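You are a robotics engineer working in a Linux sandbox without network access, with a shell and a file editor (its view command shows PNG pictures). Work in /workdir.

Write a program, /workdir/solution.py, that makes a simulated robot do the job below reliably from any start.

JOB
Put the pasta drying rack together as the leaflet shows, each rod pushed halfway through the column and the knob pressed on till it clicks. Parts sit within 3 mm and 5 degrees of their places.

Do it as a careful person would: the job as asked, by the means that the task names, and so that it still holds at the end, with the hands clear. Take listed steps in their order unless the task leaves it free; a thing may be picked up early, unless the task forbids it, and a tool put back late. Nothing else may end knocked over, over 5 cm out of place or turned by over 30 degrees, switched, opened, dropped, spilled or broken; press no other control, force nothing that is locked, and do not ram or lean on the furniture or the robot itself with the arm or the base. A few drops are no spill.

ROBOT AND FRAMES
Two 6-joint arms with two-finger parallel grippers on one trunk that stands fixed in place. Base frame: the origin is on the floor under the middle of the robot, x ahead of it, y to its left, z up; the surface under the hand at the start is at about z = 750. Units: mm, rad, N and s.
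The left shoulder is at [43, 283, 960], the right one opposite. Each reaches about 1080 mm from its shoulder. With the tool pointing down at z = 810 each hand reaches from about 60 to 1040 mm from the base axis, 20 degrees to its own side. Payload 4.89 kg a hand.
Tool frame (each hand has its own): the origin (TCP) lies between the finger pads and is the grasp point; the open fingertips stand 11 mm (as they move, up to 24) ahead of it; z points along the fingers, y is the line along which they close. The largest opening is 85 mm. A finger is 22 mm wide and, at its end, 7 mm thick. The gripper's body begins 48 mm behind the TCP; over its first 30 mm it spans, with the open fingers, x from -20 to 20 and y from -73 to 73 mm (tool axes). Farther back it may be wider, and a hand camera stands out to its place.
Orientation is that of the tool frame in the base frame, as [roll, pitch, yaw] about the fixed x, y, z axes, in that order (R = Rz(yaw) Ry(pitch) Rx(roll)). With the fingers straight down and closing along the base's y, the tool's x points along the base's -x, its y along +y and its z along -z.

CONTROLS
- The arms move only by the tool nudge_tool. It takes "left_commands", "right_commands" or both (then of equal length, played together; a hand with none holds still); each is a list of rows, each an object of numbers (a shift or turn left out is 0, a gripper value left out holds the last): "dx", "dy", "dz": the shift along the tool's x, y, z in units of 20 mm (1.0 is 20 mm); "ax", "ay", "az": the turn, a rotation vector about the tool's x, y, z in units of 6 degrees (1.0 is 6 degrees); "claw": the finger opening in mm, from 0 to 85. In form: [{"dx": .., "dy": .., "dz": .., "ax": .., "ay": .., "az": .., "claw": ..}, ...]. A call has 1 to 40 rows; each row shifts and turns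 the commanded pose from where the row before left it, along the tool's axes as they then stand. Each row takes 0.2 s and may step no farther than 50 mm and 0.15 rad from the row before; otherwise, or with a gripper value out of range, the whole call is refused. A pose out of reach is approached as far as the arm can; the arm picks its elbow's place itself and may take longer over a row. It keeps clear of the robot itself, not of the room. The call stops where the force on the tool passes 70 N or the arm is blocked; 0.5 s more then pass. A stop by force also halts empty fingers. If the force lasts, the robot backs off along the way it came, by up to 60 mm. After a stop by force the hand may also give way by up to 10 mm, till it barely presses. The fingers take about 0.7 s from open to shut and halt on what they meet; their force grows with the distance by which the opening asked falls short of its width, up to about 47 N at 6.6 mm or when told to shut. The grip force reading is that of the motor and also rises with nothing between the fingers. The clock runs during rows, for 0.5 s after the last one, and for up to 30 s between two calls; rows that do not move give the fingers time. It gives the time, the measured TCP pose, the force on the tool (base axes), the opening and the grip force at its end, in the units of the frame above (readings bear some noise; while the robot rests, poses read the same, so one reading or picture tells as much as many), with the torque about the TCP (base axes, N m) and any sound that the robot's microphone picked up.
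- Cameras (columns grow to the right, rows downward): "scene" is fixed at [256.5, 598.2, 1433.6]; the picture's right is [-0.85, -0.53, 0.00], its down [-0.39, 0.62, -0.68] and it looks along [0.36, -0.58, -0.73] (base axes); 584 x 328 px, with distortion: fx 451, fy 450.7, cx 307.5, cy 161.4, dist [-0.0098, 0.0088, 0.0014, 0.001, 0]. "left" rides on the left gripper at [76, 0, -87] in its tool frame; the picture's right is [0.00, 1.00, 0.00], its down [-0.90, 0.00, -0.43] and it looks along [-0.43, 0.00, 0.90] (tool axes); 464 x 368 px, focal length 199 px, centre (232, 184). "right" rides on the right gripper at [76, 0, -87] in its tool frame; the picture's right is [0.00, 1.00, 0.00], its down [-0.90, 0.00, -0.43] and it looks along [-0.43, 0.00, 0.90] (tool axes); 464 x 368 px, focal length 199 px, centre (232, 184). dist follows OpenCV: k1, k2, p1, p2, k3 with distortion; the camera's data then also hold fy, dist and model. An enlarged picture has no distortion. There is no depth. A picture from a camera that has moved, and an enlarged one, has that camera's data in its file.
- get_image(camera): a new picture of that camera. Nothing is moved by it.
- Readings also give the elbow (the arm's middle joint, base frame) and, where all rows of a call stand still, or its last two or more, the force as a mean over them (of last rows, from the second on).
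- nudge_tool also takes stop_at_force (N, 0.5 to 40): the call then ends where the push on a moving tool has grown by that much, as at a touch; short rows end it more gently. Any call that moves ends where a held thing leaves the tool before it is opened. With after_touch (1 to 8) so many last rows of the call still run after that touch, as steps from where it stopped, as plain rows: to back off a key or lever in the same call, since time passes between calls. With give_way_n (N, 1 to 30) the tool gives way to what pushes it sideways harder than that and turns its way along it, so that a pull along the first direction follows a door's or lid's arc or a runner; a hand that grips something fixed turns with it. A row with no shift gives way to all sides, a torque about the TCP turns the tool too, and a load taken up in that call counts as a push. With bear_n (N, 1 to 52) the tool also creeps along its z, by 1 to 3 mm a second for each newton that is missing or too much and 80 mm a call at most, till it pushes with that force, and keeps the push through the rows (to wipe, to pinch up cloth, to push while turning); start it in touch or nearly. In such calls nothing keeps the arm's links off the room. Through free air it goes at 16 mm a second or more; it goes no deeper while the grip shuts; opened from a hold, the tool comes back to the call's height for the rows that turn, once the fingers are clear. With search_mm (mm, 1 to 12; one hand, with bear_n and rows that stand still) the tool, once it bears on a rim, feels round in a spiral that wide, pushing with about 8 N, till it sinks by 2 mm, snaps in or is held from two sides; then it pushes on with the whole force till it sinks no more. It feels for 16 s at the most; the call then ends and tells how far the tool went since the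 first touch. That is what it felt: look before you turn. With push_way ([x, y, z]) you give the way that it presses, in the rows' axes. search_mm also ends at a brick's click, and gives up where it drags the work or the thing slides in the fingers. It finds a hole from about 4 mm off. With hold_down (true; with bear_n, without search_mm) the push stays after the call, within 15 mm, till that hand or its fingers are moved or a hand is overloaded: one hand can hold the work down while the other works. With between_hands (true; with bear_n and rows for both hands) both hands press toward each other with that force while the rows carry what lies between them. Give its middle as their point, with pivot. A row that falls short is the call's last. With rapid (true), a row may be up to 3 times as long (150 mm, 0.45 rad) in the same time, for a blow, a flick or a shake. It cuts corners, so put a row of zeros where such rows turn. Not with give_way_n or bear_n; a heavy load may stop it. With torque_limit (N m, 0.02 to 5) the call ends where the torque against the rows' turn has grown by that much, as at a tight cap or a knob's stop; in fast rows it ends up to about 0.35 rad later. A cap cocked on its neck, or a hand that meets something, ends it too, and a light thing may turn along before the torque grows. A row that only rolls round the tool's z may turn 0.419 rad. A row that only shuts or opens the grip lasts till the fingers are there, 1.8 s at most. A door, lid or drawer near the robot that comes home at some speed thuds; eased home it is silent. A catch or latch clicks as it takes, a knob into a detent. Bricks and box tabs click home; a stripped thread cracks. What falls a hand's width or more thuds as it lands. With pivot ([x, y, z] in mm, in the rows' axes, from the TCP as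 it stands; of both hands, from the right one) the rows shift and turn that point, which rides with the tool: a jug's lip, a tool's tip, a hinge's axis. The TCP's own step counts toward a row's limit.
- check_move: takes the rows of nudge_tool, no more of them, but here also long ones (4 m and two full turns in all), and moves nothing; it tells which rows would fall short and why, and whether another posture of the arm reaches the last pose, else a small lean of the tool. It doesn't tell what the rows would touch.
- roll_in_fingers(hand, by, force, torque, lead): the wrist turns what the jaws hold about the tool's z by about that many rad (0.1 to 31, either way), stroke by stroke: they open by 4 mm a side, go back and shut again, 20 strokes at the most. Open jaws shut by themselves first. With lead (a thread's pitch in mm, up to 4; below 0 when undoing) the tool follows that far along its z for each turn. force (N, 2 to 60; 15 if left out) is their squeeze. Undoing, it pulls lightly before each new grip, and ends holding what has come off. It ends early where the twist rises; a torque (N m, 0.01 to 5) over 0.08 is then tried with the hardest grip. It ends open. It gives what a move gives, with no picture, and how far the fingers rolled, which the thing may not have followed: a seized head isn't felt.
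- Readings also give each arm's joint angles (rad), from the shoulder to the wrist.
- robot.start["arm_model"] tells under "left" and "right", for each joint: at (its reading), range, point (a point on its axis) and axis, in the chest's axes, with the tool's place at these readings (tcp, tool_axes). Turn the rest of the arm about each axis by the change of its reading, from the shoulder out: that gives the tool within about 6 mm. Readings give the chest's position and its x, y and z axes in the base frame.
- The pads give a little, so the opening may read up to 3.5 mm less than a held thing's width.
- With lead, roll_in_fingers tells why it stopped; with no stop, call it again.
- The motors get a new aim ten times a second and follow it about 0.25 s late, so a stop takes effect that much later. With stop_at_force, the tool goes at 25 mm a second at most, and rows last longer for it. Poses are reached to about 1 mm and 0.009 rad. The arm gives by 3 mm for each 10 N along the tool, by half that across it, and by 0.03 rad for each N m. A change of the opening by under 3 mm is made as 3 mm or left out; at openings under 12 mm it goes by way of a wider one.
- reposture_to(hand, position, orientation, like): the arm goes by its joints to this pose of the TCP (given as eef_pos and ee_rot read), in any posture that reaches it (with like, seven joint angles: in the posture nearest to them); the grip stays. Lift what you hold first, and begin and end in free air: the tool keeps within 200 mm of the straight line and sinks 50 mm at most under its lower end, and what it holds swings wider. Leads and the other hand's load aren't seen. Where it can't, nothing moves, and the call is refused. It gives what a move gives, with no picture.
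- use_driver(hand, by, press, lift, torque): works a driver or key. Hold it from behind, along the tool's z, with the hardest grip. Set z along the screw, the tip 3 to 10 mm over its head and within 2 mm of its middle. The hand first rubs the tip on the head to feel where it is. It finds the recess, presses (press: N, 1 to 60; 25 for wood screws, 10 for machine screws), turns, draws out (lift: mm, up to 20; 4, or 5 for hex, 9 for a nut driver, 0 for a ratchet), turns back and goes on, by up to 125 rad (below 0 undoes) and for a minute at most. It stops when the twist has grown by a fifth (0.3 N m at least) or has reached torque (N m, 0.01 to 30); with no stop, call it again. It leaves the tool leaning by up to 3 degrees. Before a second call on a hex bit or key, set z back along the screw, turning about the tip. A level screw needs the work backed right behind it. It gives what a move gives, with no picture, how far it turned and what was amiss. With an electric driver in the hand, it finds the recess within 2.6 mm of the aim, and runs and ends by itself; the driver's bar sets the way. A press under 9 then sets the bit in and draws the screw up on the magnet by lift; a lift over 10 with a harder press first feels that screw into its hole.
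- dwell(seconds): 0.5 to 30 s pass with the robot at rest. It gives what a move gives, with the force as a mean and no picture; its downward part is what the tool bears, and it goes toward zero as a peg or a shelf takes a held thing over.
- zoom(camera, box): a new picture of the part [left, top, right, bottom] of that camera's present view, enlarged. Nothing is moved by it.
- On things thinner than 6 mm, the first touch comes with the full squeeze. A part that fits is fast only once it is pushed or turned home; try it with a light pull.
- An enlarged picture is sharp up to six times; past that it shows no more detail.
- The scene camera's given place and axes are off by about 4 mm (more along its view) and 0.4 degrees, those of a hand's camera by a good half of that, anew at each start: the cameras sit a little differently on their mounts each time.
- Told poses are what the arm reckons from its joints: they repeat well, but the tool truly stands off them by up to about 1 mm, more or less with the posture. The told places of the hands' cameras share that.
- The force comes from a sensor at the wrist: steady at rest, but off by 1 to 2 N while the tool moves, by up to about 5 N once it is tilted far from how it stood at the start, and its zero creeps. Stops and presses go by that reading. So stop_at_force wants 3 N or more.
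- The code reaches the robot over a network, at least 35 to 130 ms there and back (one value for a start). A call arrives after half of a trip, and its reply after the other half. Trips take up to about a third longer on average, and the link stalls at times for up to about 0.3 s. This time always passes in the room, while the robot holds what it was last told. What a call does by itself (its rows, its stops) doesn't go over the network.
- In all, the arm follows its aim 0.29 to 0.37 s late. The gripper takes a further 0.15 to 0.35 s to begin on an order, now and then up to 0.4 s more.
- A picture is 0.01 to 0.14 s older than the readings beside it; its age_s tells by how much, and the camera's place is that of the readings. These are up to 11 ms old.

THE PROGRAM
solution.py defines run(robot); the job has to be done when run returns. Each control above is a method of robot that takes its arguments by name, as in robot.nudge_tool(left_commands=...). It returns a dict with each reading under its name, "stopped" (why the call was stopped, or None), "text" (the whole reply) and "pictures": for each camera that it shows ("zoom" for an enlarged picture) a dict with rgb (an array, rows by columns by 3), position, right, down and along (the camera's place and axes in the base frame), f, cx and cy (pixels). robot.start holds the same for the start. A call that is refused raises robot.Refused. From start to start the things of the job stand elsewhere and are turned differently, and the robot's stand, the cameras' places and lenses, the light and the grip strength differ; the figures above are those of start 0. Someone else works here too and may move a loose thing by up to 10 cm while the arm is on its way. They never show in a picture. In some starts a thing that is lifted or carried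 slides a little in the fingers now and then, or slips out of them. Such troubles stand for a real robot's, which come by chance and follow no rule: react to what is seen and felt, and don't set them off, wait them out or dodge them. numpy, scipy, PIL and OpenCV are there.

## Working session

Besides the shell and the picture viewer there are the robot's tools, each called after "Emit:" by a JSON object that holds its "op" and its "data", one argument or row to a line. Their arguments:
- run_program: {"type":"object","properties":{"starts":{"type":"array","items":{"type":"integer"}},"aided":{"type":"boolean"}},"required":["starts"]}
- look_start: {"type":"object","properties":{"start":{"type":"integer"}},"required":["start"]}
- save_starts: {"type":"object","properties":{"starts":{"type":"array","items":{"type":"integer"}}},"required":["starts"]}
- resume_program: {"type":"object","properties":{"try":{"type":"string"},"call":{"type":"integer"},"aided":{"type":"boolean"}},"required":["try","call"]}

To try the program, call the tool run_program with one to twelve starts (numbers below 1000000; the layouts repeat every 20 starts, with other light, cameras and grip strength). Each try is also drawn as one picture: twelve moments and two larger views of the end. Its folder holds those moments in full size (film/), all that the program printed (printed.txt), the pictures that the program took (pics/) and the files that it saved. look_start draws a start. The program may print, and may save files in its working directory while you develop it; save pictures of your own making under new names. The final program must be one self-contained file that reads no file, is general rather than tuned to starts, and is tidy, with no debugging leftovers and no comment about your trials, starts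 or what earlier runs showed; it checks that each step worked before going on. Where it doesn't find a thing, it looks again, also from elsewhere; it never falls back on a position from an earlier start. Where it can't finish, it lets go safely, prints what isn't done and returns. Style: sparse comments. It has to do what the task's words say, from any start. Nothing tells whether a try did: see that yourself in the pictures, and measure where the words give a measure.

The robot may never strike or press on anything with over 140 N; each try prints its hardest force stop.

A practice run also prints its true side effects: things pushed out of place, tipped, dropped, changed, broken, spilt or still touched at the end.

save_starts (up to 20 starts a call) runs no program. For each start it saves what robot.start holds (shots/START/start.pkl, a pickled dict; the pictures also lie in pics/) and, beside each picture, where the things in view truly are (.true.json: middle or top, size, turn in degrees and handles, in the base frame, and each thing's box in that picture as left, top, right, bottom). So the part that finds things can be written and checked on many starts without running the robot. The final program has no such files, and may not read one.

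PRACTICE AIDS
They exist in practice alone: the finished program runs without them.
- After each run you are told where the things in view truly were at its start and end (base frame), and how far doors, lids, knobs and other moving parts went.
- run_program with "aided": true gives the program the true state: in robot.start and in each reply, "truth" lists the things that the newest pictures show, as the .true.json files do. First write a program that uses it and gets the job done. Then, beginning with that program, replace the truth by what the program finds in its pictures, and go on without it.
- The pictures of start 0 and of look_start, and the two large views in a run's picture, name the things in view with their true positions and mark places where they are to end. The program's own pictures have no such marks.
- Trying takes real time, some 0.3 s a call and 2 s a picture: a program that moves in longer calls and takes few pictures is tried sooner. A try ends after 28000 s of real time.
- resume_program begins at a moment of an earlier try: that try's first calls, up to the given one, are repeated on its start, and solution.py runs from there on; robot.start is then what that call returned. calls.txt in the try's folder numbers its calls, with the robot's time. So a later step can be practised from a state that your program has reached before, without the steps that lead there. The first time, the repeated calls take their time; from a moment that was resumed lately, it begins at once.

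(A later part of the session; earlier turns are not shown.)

View /workdir/pics/m.png

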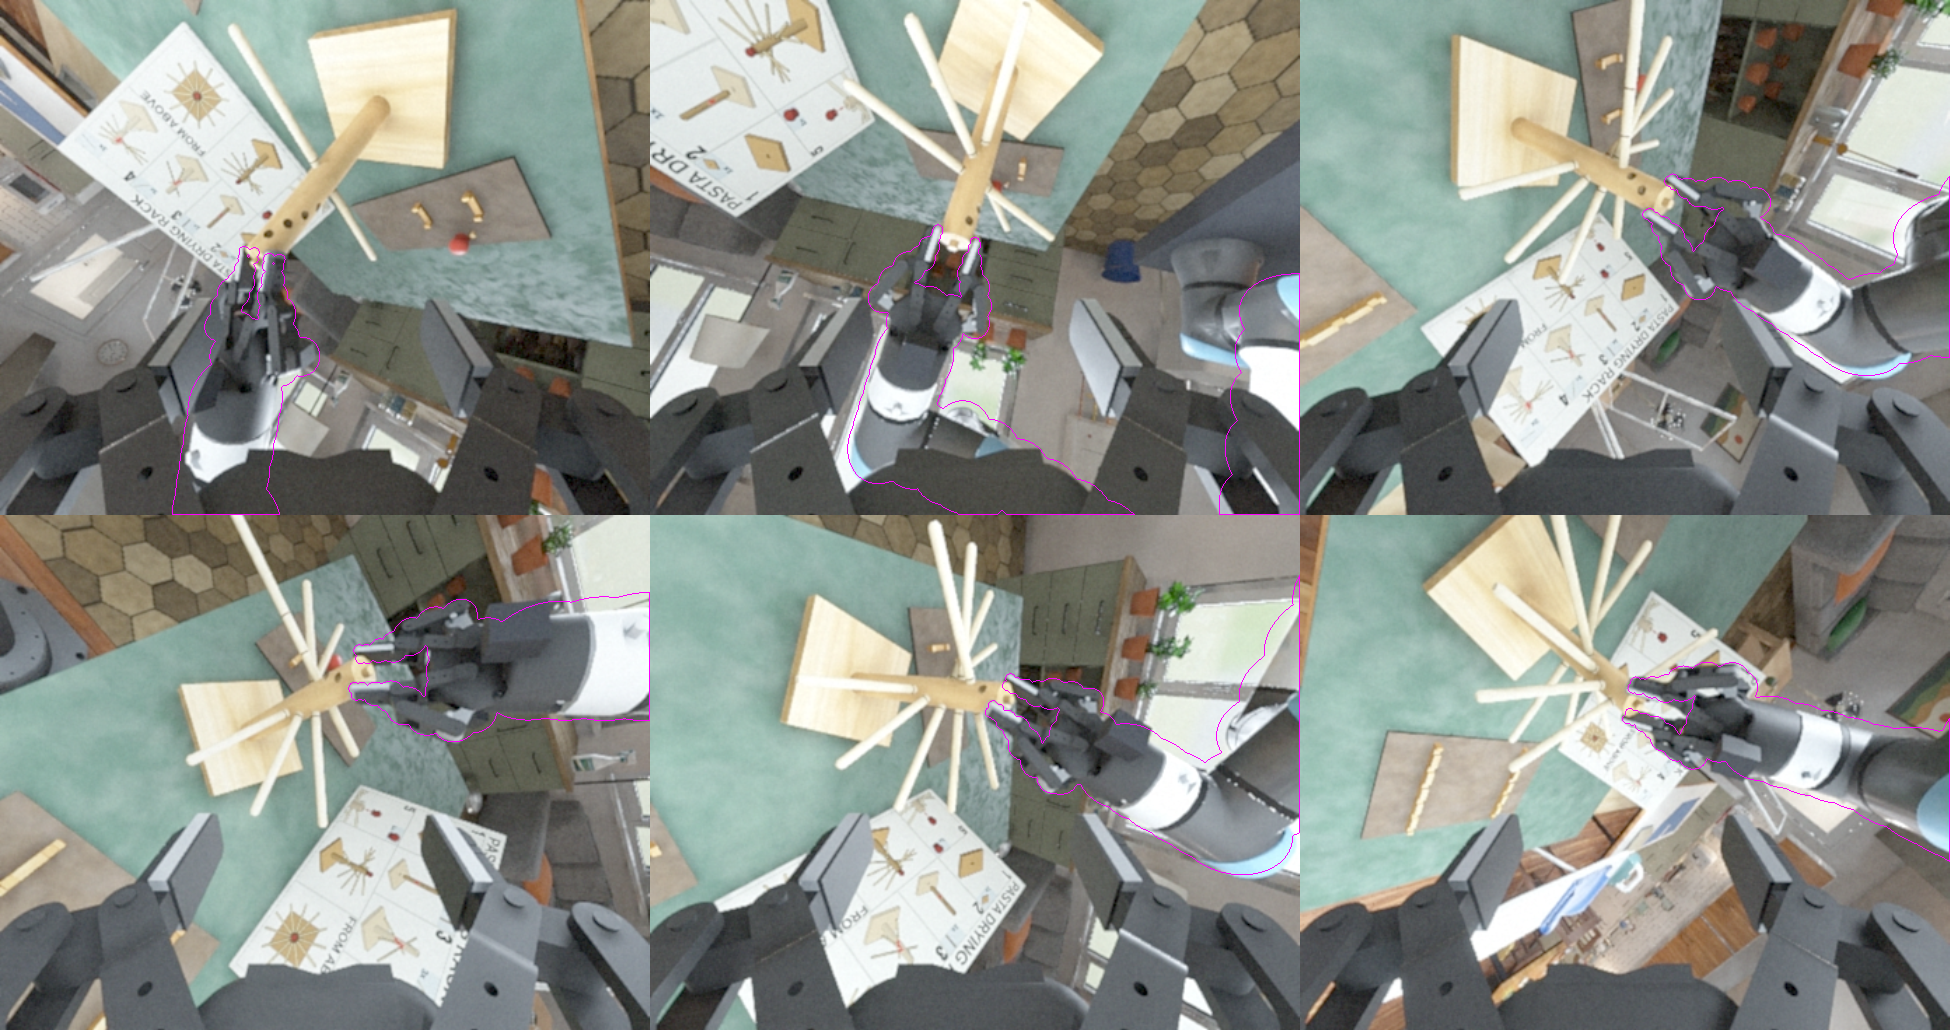

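```bash
cd /workdir/dev && wc -l m*.py dbg.py && cat m0_head.py m1_parts.py m2_arm.py
```

```text
   94 m0_head.py
  115 m1_parts.py
  151 m2_arm.py
  330 m3_vision.py
  212 m4_hand.py
  696 m5_job.py
   31 mock.py
   11 mont.py
   79 dbg.py
 1719 total
"""Assembles the pasta drying rack: column into the foot, six rods from the bottom up, then the knob."""
from contextlib import suppress
from copy import copy
from functools import partial
from itertools import product

import cv2
import numpy as np
from scipy import ndimage
from scipy.spatial.distance import cdist
from scipy.spatial.transform import Rotation

X, Y, Z = np.eye(3)


def unit(v):
    v = np.asarray(v, float)
    return v / np.maximum(np.linalg.norm(v, axis=-1, keepdims=True), 1e-12)


def rot(vector):
    return Rotation.from_rotvec(vector).as_matrix()


def rotvec(matrix):
    return Rotation.from_matrix(matrix).as_rotvec()


def heading(angle):
    return np.array([np.cos(angle), np.sin(angle), 0.0])


def slanted(slant, bearing):
    return np.cos(slant) * Z + np.sin(slant) * heading(bearing)


def circle(count):
    return np.arange(count) * 2 * np.pi / count


def azimuth(v):
    return float(np.arctan2(v[1], v[0]))


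def wrap(angle, period=2 * np.pi):
    return (angle + period / 2) % period - period / 2


def between(a, b):
    return float(np.arccos(np.clip(unit(a) @ unit(b), -1, 1)))


def frame(z, x):
    z = unit(z)
    x = unit(x - z * (x @ z))
    return np.c_[x, np.cross(z, x), z]


norm, rad = np.linalg.norm, np.radians


class Pose:
    def __init__(self, p=(0, 0, 0), R=None):
        self.p = np.array(p, float)
        self.R = np.eye(3) if R is None else np.array(R, float)
        self.x, self.y, self.z = self.R.T

    def __matmul__(self, other):
        return Pose(self(other.p), self.R @ other.R)

    def __call__(self, points):
        return np.asarray(points, float) @ self.R.T + self.p

    def __add__(self, shift):
        return Pose(self.p + shift, self.R)

    def inv(self):
        return Pose(-self.p @ self.R, self.R.T)

    def back(self, distance):
        return self + -distance * self.z

    def apart(self, other, lever=100.0):
        return norm(self.p - other.p) + lever * norm(rotvec(self.R @ other.R.T))

    def turned(self, vector, about):
        turn = rot(vector)
        return Pose(about + turn @ (self.p - about), turn @ self.R)

    def nudged(self, six):
        return self @ Pose(six[:3], rot(six[3:6]))

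    def toward(self, other, share):
        return Pose(self.p + share * (other.p - self.p), rot(share * rotvec(other.R @ self.R.T)) @ self.R)


# ---------------------------------------------------------------- parts
# Turned parts have their axis along z. The column's origin is its shoulder, the foot's the mouth of its mortise.

TABLE = 750.0
FOOT_HALF, FOOT_THICK = 85.0, 24.0
MORTISE_ENDS = np.array([[(x, y, 0) for x in (-9.5, -8.5, 8.5, 9.5)] for y in range(-5, 6)])
COLUMN_RADIUS, COLUMN_TOP, PEG, TENON = 17.0, 260.0, 9.0, 20.0
ROD_HALF, ROD_RADIUS, ROD_RINGS, HOLE_RADIUS = 150.0, 5.0, 21.0, 5.25
HOLES = [Pose([0, 0, 140 + 20 * k], frame(heading(rad(105 + 30 * k)), Z)) for k in range(6)]
KNOB_BASE, KNOB_LYING = 19.0, rad(80)
KNOB_SEAT = Pose((COLUMN_TOP + KNOB_BASE) * Z)

COLUMN_PROFILE = np.array([(0, 0), (0, 17), (260, 17), (260, 5), (269, 4.8), (269, 0)])
ROD_PROFILE = np.array([(-150, 0), (-150, 3.2), (-145.5, 5), (145.5, 5), (150, 3.2), (150, 0)])
KNOB_PROFILE = np.array([(-19, 0), (-19, 13), (-11, 13), (-11, 12), (-7.5, 14.3), (-3, 16), (3.5, 16),
                         (9.5, 12.8), (14, 8.2), (14, 0)])
LEAFLET_HALF, LEAFLET_SLOPE = 210.0, np.array([136.0, 0, 265.0])

MOUNT = Pose([75.8, 0, -86.6], frame(np.array([-0.4303, 0, 0.9027]), Y))
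OPEN_GRIPPER_EDGES = np.array([
    (4.9, -42.5, 11.05, -6.4, -42.5, 11.0), (-10.25, -42.5, 6.6, -10.3, -42.5, -24.5),
    (9.6, -48.6, 10.4, 9.85, -44.7, 9.5), (16.7, -28.65, -49.5, 16.5, -20.4, -59.05),
    (10.15, -14.3, -47.8, 10.15, -7.8, -47.8), (10.3, -6.4, -48.3, 10.1, -1.05, -49.65),
    (7.6, -55.4, -5.3, 7.7, -55.4, -20.75), (7.3, -62.35, -31.35, 6.9, -68.05, -32.85),
    (12.4, -72.8, -36.9, 12.55, -73.45, -40.0), (11.05, -49.1, 6.8, 11.05, -49.15, 1.5)])


# An outline has one row for each edge point that the eye sees: its place, its tangent,
# and 1 where it belongs to a telling feature (an end, a hole) rather than to a long side.

def straight(a, b, spacing=5.0, telling=0):
    a, b = np.asarray(a, float), np.asarray(b, float)
    count = max(int(norm(b - a) / spacing), 2)
    points = a + np.outer((np.arange(count) + 0.5) / count, b - a)
    return np.c_[points, np.tile(np.r_[unit(b - a), telling], (count, 1))]


def ring(z, radius, count=36):
    out = np.array([heading(a) for a in circle(count)])
    return np.c_[radius * out + z * Z, np.cross(Z, out), np.ones(count)]


def turned_outline(profile, eye, spacing):
    normals = unit(np.diff(profile, axis=0)[:, ::-1] * [-1, 1])
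    parts = []
    for i, (nz, nr) in enumerate(normals):
        (z0, r0), (z1, r1) = profile[i:i + 2]
        graze = (nr * r0 - nz * (eye[2] - z0)) / max(nr * norm(eye[:2]), 1e-9)
        if abs(graze) < 1:
            for side in (-1, 1):
                out = heading(azimuth(eye) + side * np.arccos(graze))
                parts.append(straight(r0 * out + z0 * Z, r1 * out + z1 * Z, spacing, z1 - z0 < 20))
        pz, pr = normals[i - 1]
        if i and pr * nz - pz * nr > 0:
            rim = ring(z0, r0)
            outward = rim[:, :2] @ eye[:2] / r0 - r0
            before, after = pr * outward + pz * (eye[2] - z0) > 0, nr * outward + nz * (eye[2] - z0) > 0
            parts.append(rim[before | after if pr * nr + pz * nz < 0.2 else before ^ after])
    outline = np.vstack(parts)
    sight = outline[:, None, :3] + unit(eye - outline[:, :3])[:, None] * np.arange(1.0, 36, 1.5)[:, None]
    solid = np.interp(sight[..., 2], *profile.T, left=0, right=0)
    return outline[(norm(sight[..., :2], axis=-1) > solid - 0.1).all(1)]


def rod_outline(eye):
    return turned_outline(ROD_PROFILE, eye, 4.0)


def rod_sides(eye):
    outline = rod_outline(eye)
    return outline[np.abs(outline[:, 2]) < ROD_HALF - 10]


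def spokes_outline(eye):
    parts = [(hole, rod_outline(hole.inv()(eye))) for hole in HOLES]
    return np.vstack([np.c_[hole(rows[:, :3]), rows[:, 3:6] @ hole.R.T, rows[:, 6]][np.abs(rows[:, 2]) > 50]
                      for hole, rows in parts])


def knob_outline(eye):
    outline = turned_outline(KNOB_PROFILE, eye, 2.0)
    return np.vstack([outline, ring(-KNOB_BASE, 5.2, 16)]) if unit(eye + KNOB_BASE * Z)[2] < -0.4 else outline


def shaft_outline(eye):
    return turned_outline(COLUMN_PROFILE, eye, 4.0)


def column_outline(eye):
    parts = [shaft_outline(eye)]
    for hole in HOLES:
        for side in (-1, 1):
            rim = ring(0, HOLE_RADIUS, 24)
            rim[:, 2] = side * np.sqrt(COLUMN_RADIUS ** 2 - rim[:, 1] ** 2)
            points = hole(rim[:, :3])
            rim[:, :6] = np.c_[points, unit(np.roll(points, 1, 0) - np.roll(points, -1, 0))]
            parts.append(rim[(unit(points * [1, 1, 0]) * unit(eye - points)).sum(1) > 0.4])
    return np.vstack(parts)


def foot_outline(eye):
    parts = []
    for out in (X, Y, -X, -Y):
        middle, along = (FOOT_HALF - 0.3) * out, (FOOT_HALF - 4) * np.cross(Z, out)
        if eye @ out > FOOT_HALF:
            middle = middle - FOOT_THICK * Z
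        parts.append(straight(middle - along, middle + along, telling=1))
    return np.vstack(parts)


def gripper_outline(eye):
    edges = np.vstack([OPEN_GRIPPER_EDGES, OPEN_GRIPPER_EDGES * [1, -1, 1, 1, -1, 1]])
    return np.vstack([straight(*MOUNT.inv()(edge.reshape(2, 3)), norm(edge[3:] - edge[:3]) / 8.5, 1) for edge in edges])


# ---------------------------------------------------------------- arms

UPPER, FORE, WRIST_SIDE, WRIST_OUT, TOOL = 425.0, 392.0, 134.0, 100.0, 242.0
DOWN = frame(-Z, -X)


class Trouble(Exception):
    pass


class Lost(Trouble):
    """A part has left the fingers."""


class Box:
    def __init__(self, pose, half):
        self.into, self.half = pose.inv(), np.asarray(half, float)

    def distance(self, points):
        over = np.abs(self.into(points)) - self.half
        return norm(np.maximum(over, 0), axis=-1) + np.minimum(over.max(-1), 0)


class Capsule:
    def __init__(self, a, b, radius):
        self.a, self.ab, self.radius = a, b - a, radius

    def distance(self, points):
        share = np.clip((points - self.a) @ self.ab / max(self.ab @ self.ab, 1e-9), 0, 1)
        return norm(points - self.a - share[..., None] * self.ab, axis=-1) - self.radius


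class Balls:
    def __init__(self, centres, radii):
        self.centres, self.radii = centres.reshape(-1, 3), np.broadcast_to(radii, centres.shape[:-1]).ravel()

    def distance(self, points):
        return (cdist(points.reshape(-1, 3), self.centres) - self.radii).min(1).reshape(points.shape[:-1])


def beads(a, b, radius, count):
    return np.c_[np.linspace(a, b, count), np.full(count, radius)]


def fingertip(opening):
    return np.sqrt(57.0 ** 2 - (opening / 2 - 6) ** 2) - 33


def gripper_balls(opening):
    y, tip = opening / 2, fingertip(opening)
    half = [(x, y + 4, tip - d, 5.5) for x in (-6, 6) for d in (5, 12)]
    half += [(0, y + 7, tip - 24, 11), (0, y + 10, tip - 38, 14), (0, y + 20, tip - 52, 17),
             (0, y / 2 + 38, tip / 2 - 60, 17), (0, 52, -70, 17), (0, 22, -66, 21), (0, 22, -90, 22)]
    half = np.array(half, float)
    middle = [(0, 0, -64, 19), (83, 0, -101, 23), (55, 0, -116, 11)]
    return np.vstack([half, half * [1, -1, 1, 1], middle, beads([0, 0, -130], [0, 0, -260], 45, 6)])


class Arm:
    """Kinematics of one arm, with the elbow up and the wrist unflipped."""

    def __init__(self, name, start):
        model = start["arm_model"][name]
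        self.side = 1 if name == "right" else -1
        self.base = np.array(start["chest position"]) + model["point"][0]
        self.low, self.high = (np.delete(model["range"], 2, axis=0) + [0.08, -0.08]).T
        self.low[2], self.low[4], self.high[4] = 0.3, 0.25, 2.75

    def forward(self, q):
        q = np.atleast_2d(q)
        turn = self.side * q[:, 0]
        out = np.c_[np.cos(turn), np.sin(turn), 0 * turn]
        inward = self.side * np.cross(Z, out)

        def pitched(angle):
            return np.sin(angle)[:, None] * out + np.cos(angle)[:, None] * Z

        pitch = q[:, 1] + q[:, 2] - q[:, 3] + np.pi / 2
        link = pitched(pitch)
        elbow = self.base + UPPER * pitched(q[:, 1])
        wrist = elbow + FORE * pitched(q[:, 1] + q[:, 2])
        knuckle = wrist + WRIST_SIDE * inward
        z = np.sin(q[:, 4:5]) * pitched(pitch + np.pi / 2) + np.cos(q[:, 4:5]) * inward
        x = -np.cos(q[:, 5:]) * link - self.side * np.sin(q[:, 5:]) * np.cross(z, link)
        limbs = [(self.base + 138 * inward, elbow + 138 * inward, 66, 7), (elbow, wrist, 52, 8),
                 (wrist - 15 * inward, knuckle, 46, 4), (knuckle - 20 * link, knuckle + 60 * link, 46, 3)]
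        centres = np.concatenate([np.linspace(a, b, n, axis=1) for a, b, _, n in limbs], axis=1)
        radii = np.concatenate([np.full(n, r) for _, _, r, n in limbs])
        return knuckle + WRIST_OUT * link + TOOL * z, np.stack([x, np.cross(z, x), z], axis=2), centres, radii

    def poses(self, q):
        return [Pose(p, R) for p, R in zip(*self.forward(q)[:2])]

    def solve(self, pose):
        d = pose.p - TOOL * pose.z - self.base
        if norm(d[:2]) < WRIST_SIDE + 60:
            return None
        turn = azimuth(d) - np.arcsin(self.side * WRIST_SIDE / norm(d[:2]))
        out, inward = heading(turn), self.side * heading(turn + np.pi / 2)
        pitch = np.arctan2(pose.z @ out, pose.z[2]) - np.pi / 2
        link = np.sin(pitch) * out + np.cos(pitch) * Z
        r, h = (d - WRIST_OUT * link) @ out, (d - WRIST_OUT * link)[2]
        bend = (r * r + h * h - UPPER ** 2 - FORE ** 2) / (2 * UPPER * FORE)
        if abs(bend) >= 1:
            return None
        q3 = np.arccos(bend)
        q2 = np.arctan2(r, h) - np.arctan2(FORE * np.sin(q3), UPPER + FORE * bend)
        q = np.array([self.side * turn, q2, q3, wrap(q2 + q3 + np.pi / 2 - pitch - 1.8) + 1.8,
                      between(pose.z, inward), self.side * np.arctan2(link @ pose.y, -link @ pose.x)])
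        return q if self.allows(q) else None

    def allows(self, q):
        return bool(np.all((q > self.low) & (q < self.high)))

    def solve_all(self, poses):
        path = []
        for pose in poses:
            q = self.solve(pose)
            if q is None or (path and np.abs(q - path[-1]).max() > 1.0):
                return None
            path.append(q)

    def balls(self, q, carried):
        p, R, centres, radii = self.forward(q)
        hand = p[:, None] + np.einsum("nij,kj->nki", R, carried[:, :3])
        return np.concatenate([centres, hand], axis=1), np.r_[radii, carried[:, 3]]

    @staticmethod
    def strain(q):
        q = np.atleast_2d(q)
        worst = (np.maximum(0.9 - q[:, 2], 0) + np.maximum(q[:, 2] - 2.5, 0)
                 + np.maximum(np.abs(q[:, 4] - 1.45) - 0.9, 0) + np.maximum(np.abs(q[:, 5]) - 2.6, 0))
        return float(worst.max())


def line(a, b, step, turn=0.12):
    count = int(np.ceil(max(norm(b.p - a.p) / step, norm(rotvec(b.R @ a.R.T)) / turn, 1e-6)))
    return [a.toward(b, (i + 1) / count) for i in range(count)]


def as_rows(start, poses):
    rows = []
    for pose in poses:
        step = start.inv() @ pose
        values = np.r_[step.p / 20, np.degrees(rotvec(step.R)) / 6]
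        rows.append(dict(zip(("dx", "dy", "dz", "ax", "ay", "az"), map(float, values))))
        start = pose
    return rows
```

```bash
cd /workdir/dev && cat m3_vision.py
```

```text
# ---------------------------------------------------------------- seeing

def sample(image, uv):
    uv = np.clip(uv, -1e4, 1e4).astype(np.float32)
    return cv2.remap(image, uv[..., 0], uv[..., 1], cv2.INTER_LINEAR, borderValue=0)


def doubled(normal):
    nx, ny = normal.T
    return np.c_[nx * nx - ny * ny, 2 * nx * ny]


class View:
    """A hand camera's picture, placed by the tool's reading and the camera's measured mount."""

    def __init__(self, picture, tool, mount, opening, blockers=()):
        self.rgb = picture["rgb"].astype(np.float32)
        self.tone = cv2.GaussianBlur(16 * np.sqrt(self.rgb + 10), (0, 0), 0.7)
        self.size = np.array(self.rgb.shape[1::-1])
        self.f, self.centre = picture["f"], np.array([picture["cx"], picture["cy"]]) - 0.5
        self.tool, self.camera, self.opening, self.blockers = tool, tool @ mount, opening, dict(blockers)
        self.fields = {}

    def project(self, points):
        local = self.camera.inv()(points)
        return self.centre + self.f * local[..., :2] / np.maximum(local[..., 2:], 1.0)

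    def rays(self, uv):
        flat = (np.asarray(uv, float) - self.centre) / self.f
        return unit(flat @ self.camera.R[:, :2].T + self.camera.z)

    def on_level(self, uv, height):
        rays = self.rays(uv)
        return self.camera.p + rays * (height - self.camera.p[2]) / np.minimum(rays[..., 2:], -0.02)

    def pixels(self):
        return np.stack(np.meshgrid(*map(np.arange, self.size)), axis=-1)

    def scale(self, point):
        return self.f / max((point - self.camera.p) @ self.camera.z, 30.0)

    def sees(self, points):
        uv = self.project(points)
        seen = ((uv > 3) & (uv < self.size - 4)).all(-1)
        eye, local = self.tool.inv()(self.camera.p), self.tool.inv()(points)
        tip, inner = fingertip(self.opening), self.opening / 2
        for x in (12, 0, -11):
            share = (x - eye[0]) / np.minimum(local[..., 0] - eye[0], -1e-6)
            y, z = (eye[i] + share * (local[..., i] - eye[i]) for i in (1, 2))
            gap = np.interp(z, [-80, tip - 42, tip - 37], [7, inner + 2, inner - 0.3])
            outer = inner + np.interp(tip - z, [0, 16, 34, 46, 70], [9, 15, 17, 40, 62])
            seen &= ~((share < 1) & (z < tip + 1) & ((np.abs(y) > gap) & (np.abs(y) < outer) | (z < -46)))
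        return seen

    def clear(self, points):
        seen, sight = self.sees(points), points - self.camera.p
        for balls in self.blockers.values():
            centres = balls.centres - self.camera.p
            share = np.clip(sight @ centres.T / (sight ** 2).sum(1, keepdims=True), 0, 1)
            seen &= (norm(share[..., None] * sight[:, None] - centres, axis=2) > balls.radii + 1.5).all(1)
        return seen

    def without(self, name):
        view = copy(self)
        view.blockers = {key: balls for key, balls in self.blockers.items() if key != name}
        return view

    def visible(self, outline, pose):
        rows = outline(pose.inv()(self.camera.p))
        return rows[self.clear(pose(rows[:, :3]))]

    def contour(self, rows, pose):
        uv = self.project(pose(rows[:, :3]))
        along = unit(self.project(pose(rows[:, :3] + 0.1 * rows[:, 3:6])) - uv)
        return uv, along[:, ::-1] * [1, -1]

    def edge_field(self, blur):
        """Edge directions as doubled angles, so that clutter averages out when blurred."""
        if blur not in self.fields:
            gy, gx = np.gradient(self.tone, axis=(0, 1))
            xx, yy, xy = (gx * gx).sum(2), (gy * gy).sum(2), (gx * gy).sum(2)
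            field = np.dstack([xx - yy, 2 * xy]) / (xx + yy + 50)[..., None]
            self.fields[blur] = cv2.GaussianBlur(field, (0, 0), blur) * np.float32(np.hypot(1, blur / 1.5))
        return self.fields[blur]

    def edges(self, uv, normal, span):
        steps = np.arange(-span - 1, span + 1.01, 0.5)
        across = uv[:, None] + steps[:, None] * normal[:, None]
        along = (normal[:, ::-1] * [1, -1])[:, None]
        shade = sum(sample(self.tone, np.clip(across + k * along, 0, self.size - 1)) for k in (-1, 0, 1)) / 3
        slope = norm(ndimage.gaussian_filter1d(shade, 1.2, axis=1, order=1, mode="nearest"), axis=2) * 2
        a, b, c = slope[:, :-2], slope[:, 1:-1], slope[:, 2:]
        peaks = np.where((b >= a) & (b > c) & (b > 2.5), b ** 0.7 * np.exp(-0.7 * (steps[1:-1] / span) ** 2), 0)
        best = np.arange(len(uv)), peaks.argmax(1)
        offset = steps[1:-1][best[1]] + np.clip(0.25 * (a - c)[best] / np.minimum((a - 2 * b + c)[best], -1e-6), -1, 1)
        found = uv + offset[:, None] * normal
        grain = unit(sample(self.edge_field(1), found[None])[0])
        return found, (peaks[best] > 0) & ((grain * doubled(normal)).sum(1) > 0.6)


class GripperView(View):
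    def sees(self, points):
        return np.ones(points.shape[:-1], bool)


def scatter(guess, changes, points):
    turns = Rotation.from_rotvec(changes[:, 3:]).as_matrix()
    return guess(points @ turns.transpose(0, 2, 1) + changes[:, None, :3])


def evolve(score, reach, count):
    random = np.random.default_rng(0)
    changes = np.vstack([np.zeros(6), random.uniform(-1, 1, (count, 6)), random.normal(0, 0.2, (count // 4, 6))])
    for spread in (0.2, 0.1, 0.05, 0.025, 0.012):
        scores = score(changes * reach, spread) - 0.01 * (changes ** 2).sum(1)
        best = changes[np.argsort(-scores)[:20]]
        changes = np.vstack([best, np.repeat(best, 20, 0) + random.normal(0, spread, (400, 6))])
    return best[0] * reach, scores.max()


def search(views, outline, guess, reach, pivot=None, count=2000):
    """The pose within reach (mm and degrees, in the pivot's axes) whose outline lies best on edges."""
    reach, pivot = np.r_[reach[:3], rad(reach[3:])], pivot or guess
    back, marks = pivot.inv() @ guess, []
    for view in views:
        rows = view.visible(outline, guess)
        if len(rows) > 5:
            wanted = doubled(view.contour(rows, guess)[1])
            telling = rows[:, 6] > 0
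            weight = np.where(telling, 1 / max(telling.sum(), 25), 1 / max((~telling).sum(), 25))
            points = back(rows[:, :3])
            swing = norm(view.project(scatter(pivot, np.diag(reach), points)) - view.project(pivot(points)), axis=2)
            marks.append((view, points, wanted * (weight / weight.sum())[:, None], np.median(swing, axis=1).max()))

    def score(changes, spread):
        total = np.zeros(len(changes))
        for view, points, wanted, swing in marks:
            field = view.edge_field(int(np.clip(round(0.6 * spread * swing), 1, 4)))
            total += (sample(field, view.project(scatter(pivot, changes, points))) * wanted).sum((1, 2))
        return total / len(views)

    change, best = evolve(score, reach, count)
    return pivot.nudged(change) @ back, best


def fit(views, outline, guess, reach, pivot=None, count=2000):
    """Searches, then settles on the edges. Gives the pose and its support."""
    pivot = pivot or guess
    back = pivot.inv() @ guess
    start = pivot.inv() @ search(views, outline, guess, reach, pivot, count)[0] @ back.inv()
    # Pictures from other postures than the last may be off by the arm's own error.
    slack = [0.6 * v.scale(pivot.p) if norm(v.camera.p - views[-1].camera.p) > 2 else 1e-3 for v in views]
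    sigma = np.maximum(np.r_[np.array(reach[:3]) / 2, rad(reach[3:]) / 2, np.repeat(slack, 2)], 1e-6)
    x = np.r_[start.p, rotvec(start.R), np.zeros(2 * len(views))]

    def misses(x, marks):
        pose = pivot.nudged(x) @ back
        return [((view.project(pose(rows[:, :3])) + x[6 + 2 * i:8 + 2 * i] - found) * normal).sum(1) + 99 * ~seen
                for i, view, rows, found, normal, seen in marks]

    for span in (4.0, 2.5, 2.0):
        pose, marks = pivot.nudged(x) @ back, []
        for i, view in enumerate(views):
            rows = view.visible(outline, pose)
            if len(rows) < 8:
                return pose, 0.0
            uv, normal = view.contour(rows, pose)
            found, seen = view.edges(uv + x[6 + 2 * i:8 + 2 * i], normal, span)
            marks.append((i, view, rows, found, normal, seen))
        miss = np.concatenate(misses(x, marks))
        slope = np.array([np.concatenate(misses(x + d, marks)) - miss for d in np.diag(sigma) * 0.01]).T * 100
        step = np.zeros(len(x))
        for _ in range(12):
            weight = 250 / max(len(miss), 60) / (1 + ((miss + slope @ step) / (0.35 * span)) ** 2) ** 2
            step = -np.linalg.solve((slope.T * weight) @ slope + np.eye(len(x)), (slope.T * weight) @ miss + x / sigma)
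        x = x + step * sigma
    pose = pivot.nudged(x) @ back
    return pose, support(views, outline, pose, x[6:].reshape(-1, 2))


def support(views, outline, pose, shifts=(0,)):
    """The share of the outline that lies on edges: of its telling features or of its sides, whichever is less."""
    hits, telling = [], []
    for view, shift in zip(views, shifts):
        rows = view.visible(outline, pose)
        if len(rows) < 8:
            return 0.0
        uv, normal = view.contour(rows, pose)
        found, seen = view.edges(uv + shift, normal, 2.0)
        hits.append(seen & (norm(found - uv - shift, axis=1) < max(1.2, 0.5 * view.scale(pose.p))))
        telling.append(rows[:, 6] > 0)
    hits, telling = np.concatenate(hits), np.concatenate(telling)
    return float(min(hits[group].mean() for group in (telling, ~telling) if group.sum() > 3))


def greenness(view):
    r, g, b = cv2.split(cv2.GaussianBlur(view.rgb, (0, 0), 1))
    return (g > 1.1 * r + 3) & (b > 0.9 * r) & (b < 1.25 * g)


def table_outline(views):
    points = []
    for view in views:
        ground = view.on_level(view.pixels(), TABLE)
        green = ndimage.binary_opening(greenness(view) & (norm(ground[..., :2], axis=-1) < 1500), iterations=3)
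        labels, _ = ndimage.label(green)
        points.append(ground[green & (np.bincount(labels.ravel())[labels] > 2500)][::5, :2])
    points = np.vstack(points).astype(np.float32)
    if len(points) < 100:
        raise Trouble("the table is not in sight")
    return cv2.convexHull(points)[:, 0].astype(float)


def bare_spots(view):
    grid = np.array([(x, y, TABLE) for x in range(350, 850, 30) for y in range(-300, 700, 30)])
    around = grid[:, None] + [radius * heading(angle) for radius in (25, 50, 75) for angle in circle(16)]
    return grid[sample(greenness(view).astype(np.float32), view.project(around)).mean(1) > 0.95]


def depth_inside(polygon, points):
    sides = unit(np.roll(polygon, -1, 0) - polygon)
    inward = sides[:, ::-1] * [-1, 1]
    return (points[..., :2] @ inward.T - (polygon * inward).sum(1)).min(-1)


def leaflet_border(margin):
    up, rows = unit(LEAFLET_SLOPE), np.linspace(0.05, 0.95, 12)[:, None]
    across = (2 * rows - 1) * LEAFLET_HALF * Y
    return np.stack([across - margin * up, rows * LEAFLET_SLOPE + (LEAFLET_HALF + margin) * Y,
                     rows * LEAFLET_SLOPE - (LEAFLET_HALF + margin) * Y, across + LEAFLET_SLOPE + margin * up])


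def find_leaflet(views):
    guess = Pose([900, 0, TABLE])
    pale = []
    for view in views:
        rgb = cv2.medianBlur(view.rgb, 5)
        tint = np.ptp(rgb, axis=2) / (rgb.max(2) + 1)
        paper = np.clip((rgb.min(2) - 70) / 50, 0, 1) * np.clip((0.3 - tint) / 0.1, 0, 1) * ~greenness(view)
        pale.append(((paper - 0.5) * view.sees(view.camera.p + 400 * view.rays(view.pixels()))).astype(np.float32))

    def score(changes, spread):
        total = np.zeros(len(changes))
        for margin, weight in ((-50, 0.4), (-12, 0.6), (12, -1.0)):
            points = scatter(guess, changes, leaflet_border(margin).reshape(-1, 3))
            for view, paper in zip(views, pale):
                total += weight * sample(cv2.GaussianBlur(paper, (0, 0), 20 * spread + 1), view.project(points)).mean(1)
        return 4 * total / len(views)

    change, best = evolve(score, np.array([250, 450, 0, 0, 0, 0.5]), 5000)
    return guess.nudged(change) if best > 1.2 else None


def find_bars(view, usable, height, length, width):
    """Pale rectangles that lie level at that height, best first, as (score, middle, direction)."""
    thin = width < 20
    shade = (view.rgb[..., 0] + view.rgb[..., 2]) / 2 if thin else view.rgb[..., 0]
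    layers = np.dstack([np.where(usable, shade, 0), np.where(usable, shade, 255)]).astype(np.float32)
    cell = 2.0 if thin else 3.0
    inset, outset = (round(d / cell) for d in (max(width / 2 - 14, 0), width / 2 + 5 + width / 14))
    span = round(length / cell) | 1

    def scan(middle, half, yaw):
        axes = rot(Z * yaw)
        extent = np.ceil(np.abs(axes[:2, :2].T) @ half / cell).astype(int)
        corner = middle - cell * axes[:, :2] @ extent
        lens = np.array([[view.f, 0, view.centre[0]], [0, view.f, view.centre[1]], [0, 0, 1]])
        warp = lens @ view.camera.R.T @ np.c_[cell * axes[:, :2], corner - view.camera.p]
        inner, outer = cv2.split(cv2.warpPerspective(layers, warp, tuple(2 * extent + 1),
                                                     flags=cv2.INTER_LINEAR | cv2.WARP_INVERSE_MAP))
        inner = cv2.dilate(inner, np.ones((3, 1))) if thin else cv2.erode(inner, np.ones((5, 3)))
        step = np.minimum(*(np.roll(inner, s * inset, 0) - np.roll(outer, s * outset, 0) for s in (-1, 1)))
        ridge = np.maximum(step, 0) ** 2 / (step ** 2 + 500)
        within, around = (cv2.blur(ridge, (n, 3), borderType=cv2.BORDER_CONSTANT) * n for n in (span, span + 30))
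        score = (2 * within - around) / span
        rows, columns = np.nonzero((score > 0.3) & (score == cv2.dilate(score, np.ones((9, 41)))))
        return [(score[r, c], corner + cell * axes[:, :2] @ [c, r], yaw) for r, c in zip(rows, columns)]

    ground = view.on_level(view.pixels()[usable], height)
    if len(ground) < 100:
        return []
    low, high = ground.min(0), ground.max(0)
    coarse = rad(2.5 if thin else 5)
    hits = [hit for yaw in np.arange(0, np.pi, coarse) for hit in scan((low + high) / 2, (high - low)[:2] / 2 + 9, yaw)]
    bars = []
    for _, middle, yaw in sorted(hits, key=lambda hit: -hit[0]):
        if len(bars) < 9 and all(norm(np.cross(middle - m, d)) > width + 2 or norm(middle - m) > length / 2
                                 or abs(heading(yaw) @ d) < 0.97 for _, m, d in bars):
            near = [hit for turn in np.linspace(-0.6, 0.6, 7) * coarse
                    for hit in scan(middle, np.full(2, length / 2 + 60), yaw + turn)
                    if norm(np.cross(hit[1] - middle, heading(yaw))) < 8]
            if near:
                score, middle, yaw = max(near, key=lambda hit: hit[0])
                bars.append((score, middle, heading(yaw)))
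    return sorted(bars, key=lambda bar: -bar[0])


def red_blobs(view, usable):
    """Red patches as large as the knob, best first, as (score, place in the picture)."""
    r, g, b = cv2.split(cv2.GaussianBlur(view.rgb, (0, 0), 0.8))
    red = (r > 1.6 * g + 8) & (np.abs(g - b) < 0.3 * (r - g)) & usable
    blobs = []
    for contour in cv2.findContours(red.astype(np.uint8), cv2.RETR_EXTERNAL, cv2.CHAIN_APPROX_NONE)[0]:
        m = cv2.moments(cv2.convexHull(contour))
        if m["m00"] > 15:
            uv = np.array([m["m10"], m["m01"]]) / m["m00"]
            size = m["m00"] * (view.rays(uv) @ view.camera.z) / (850 * view.scale(view.on_level(uv, TABLE + 22)) ** 2)
            if 0.3 < size < 1.8:
                blobs.append((1 - abs(np.log(size)), uv))
    return sorted(blobs, key=lambda blob: -blob[0])


def find_rings(view, rod):
    """The point midway between the two dark rings of a rod that lies along that line, or None."""
    step = 0.25
    along, gap = np.arange(-ROD_HALF, ROD_HALF, step), round(ROD_RINGS / step)
    arc = ROD_RADIUS * np.array([heading(azimuth(rod.inv()(view.camera.p)) + a) for a in np.linspace(-0.8, 0.8, 13)])
    skin = rod(arc[:, None] + np.outer(along, Z))
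    shade = sample(view.tone, view.project(skin)).mean((0, 2))
    dark = np.minimum(np.roll(shade, 6), np.roll(shade, -6)) - shade
    vote = np.where(view.clear(skin[6]), np.sqrt(np.maximum(dark, 3)) - 3, 0)
    score = ndimage.gaussian_filter1d(np.roll(vote, gap) + np.roll(vote, -gap), 1) - np.abs(along) / 150
    return rod(along[score.argmax()] * Z) if score.max() > 0.3 else None


def crossing(origins, rays):
    flats = [np.eye(3) - np.outer(ray, ray) for ray in rays]
    return np.linalg.solve(sum(flats), sum(flat @ origin for flat, origin in zip(flats, origins)))
```

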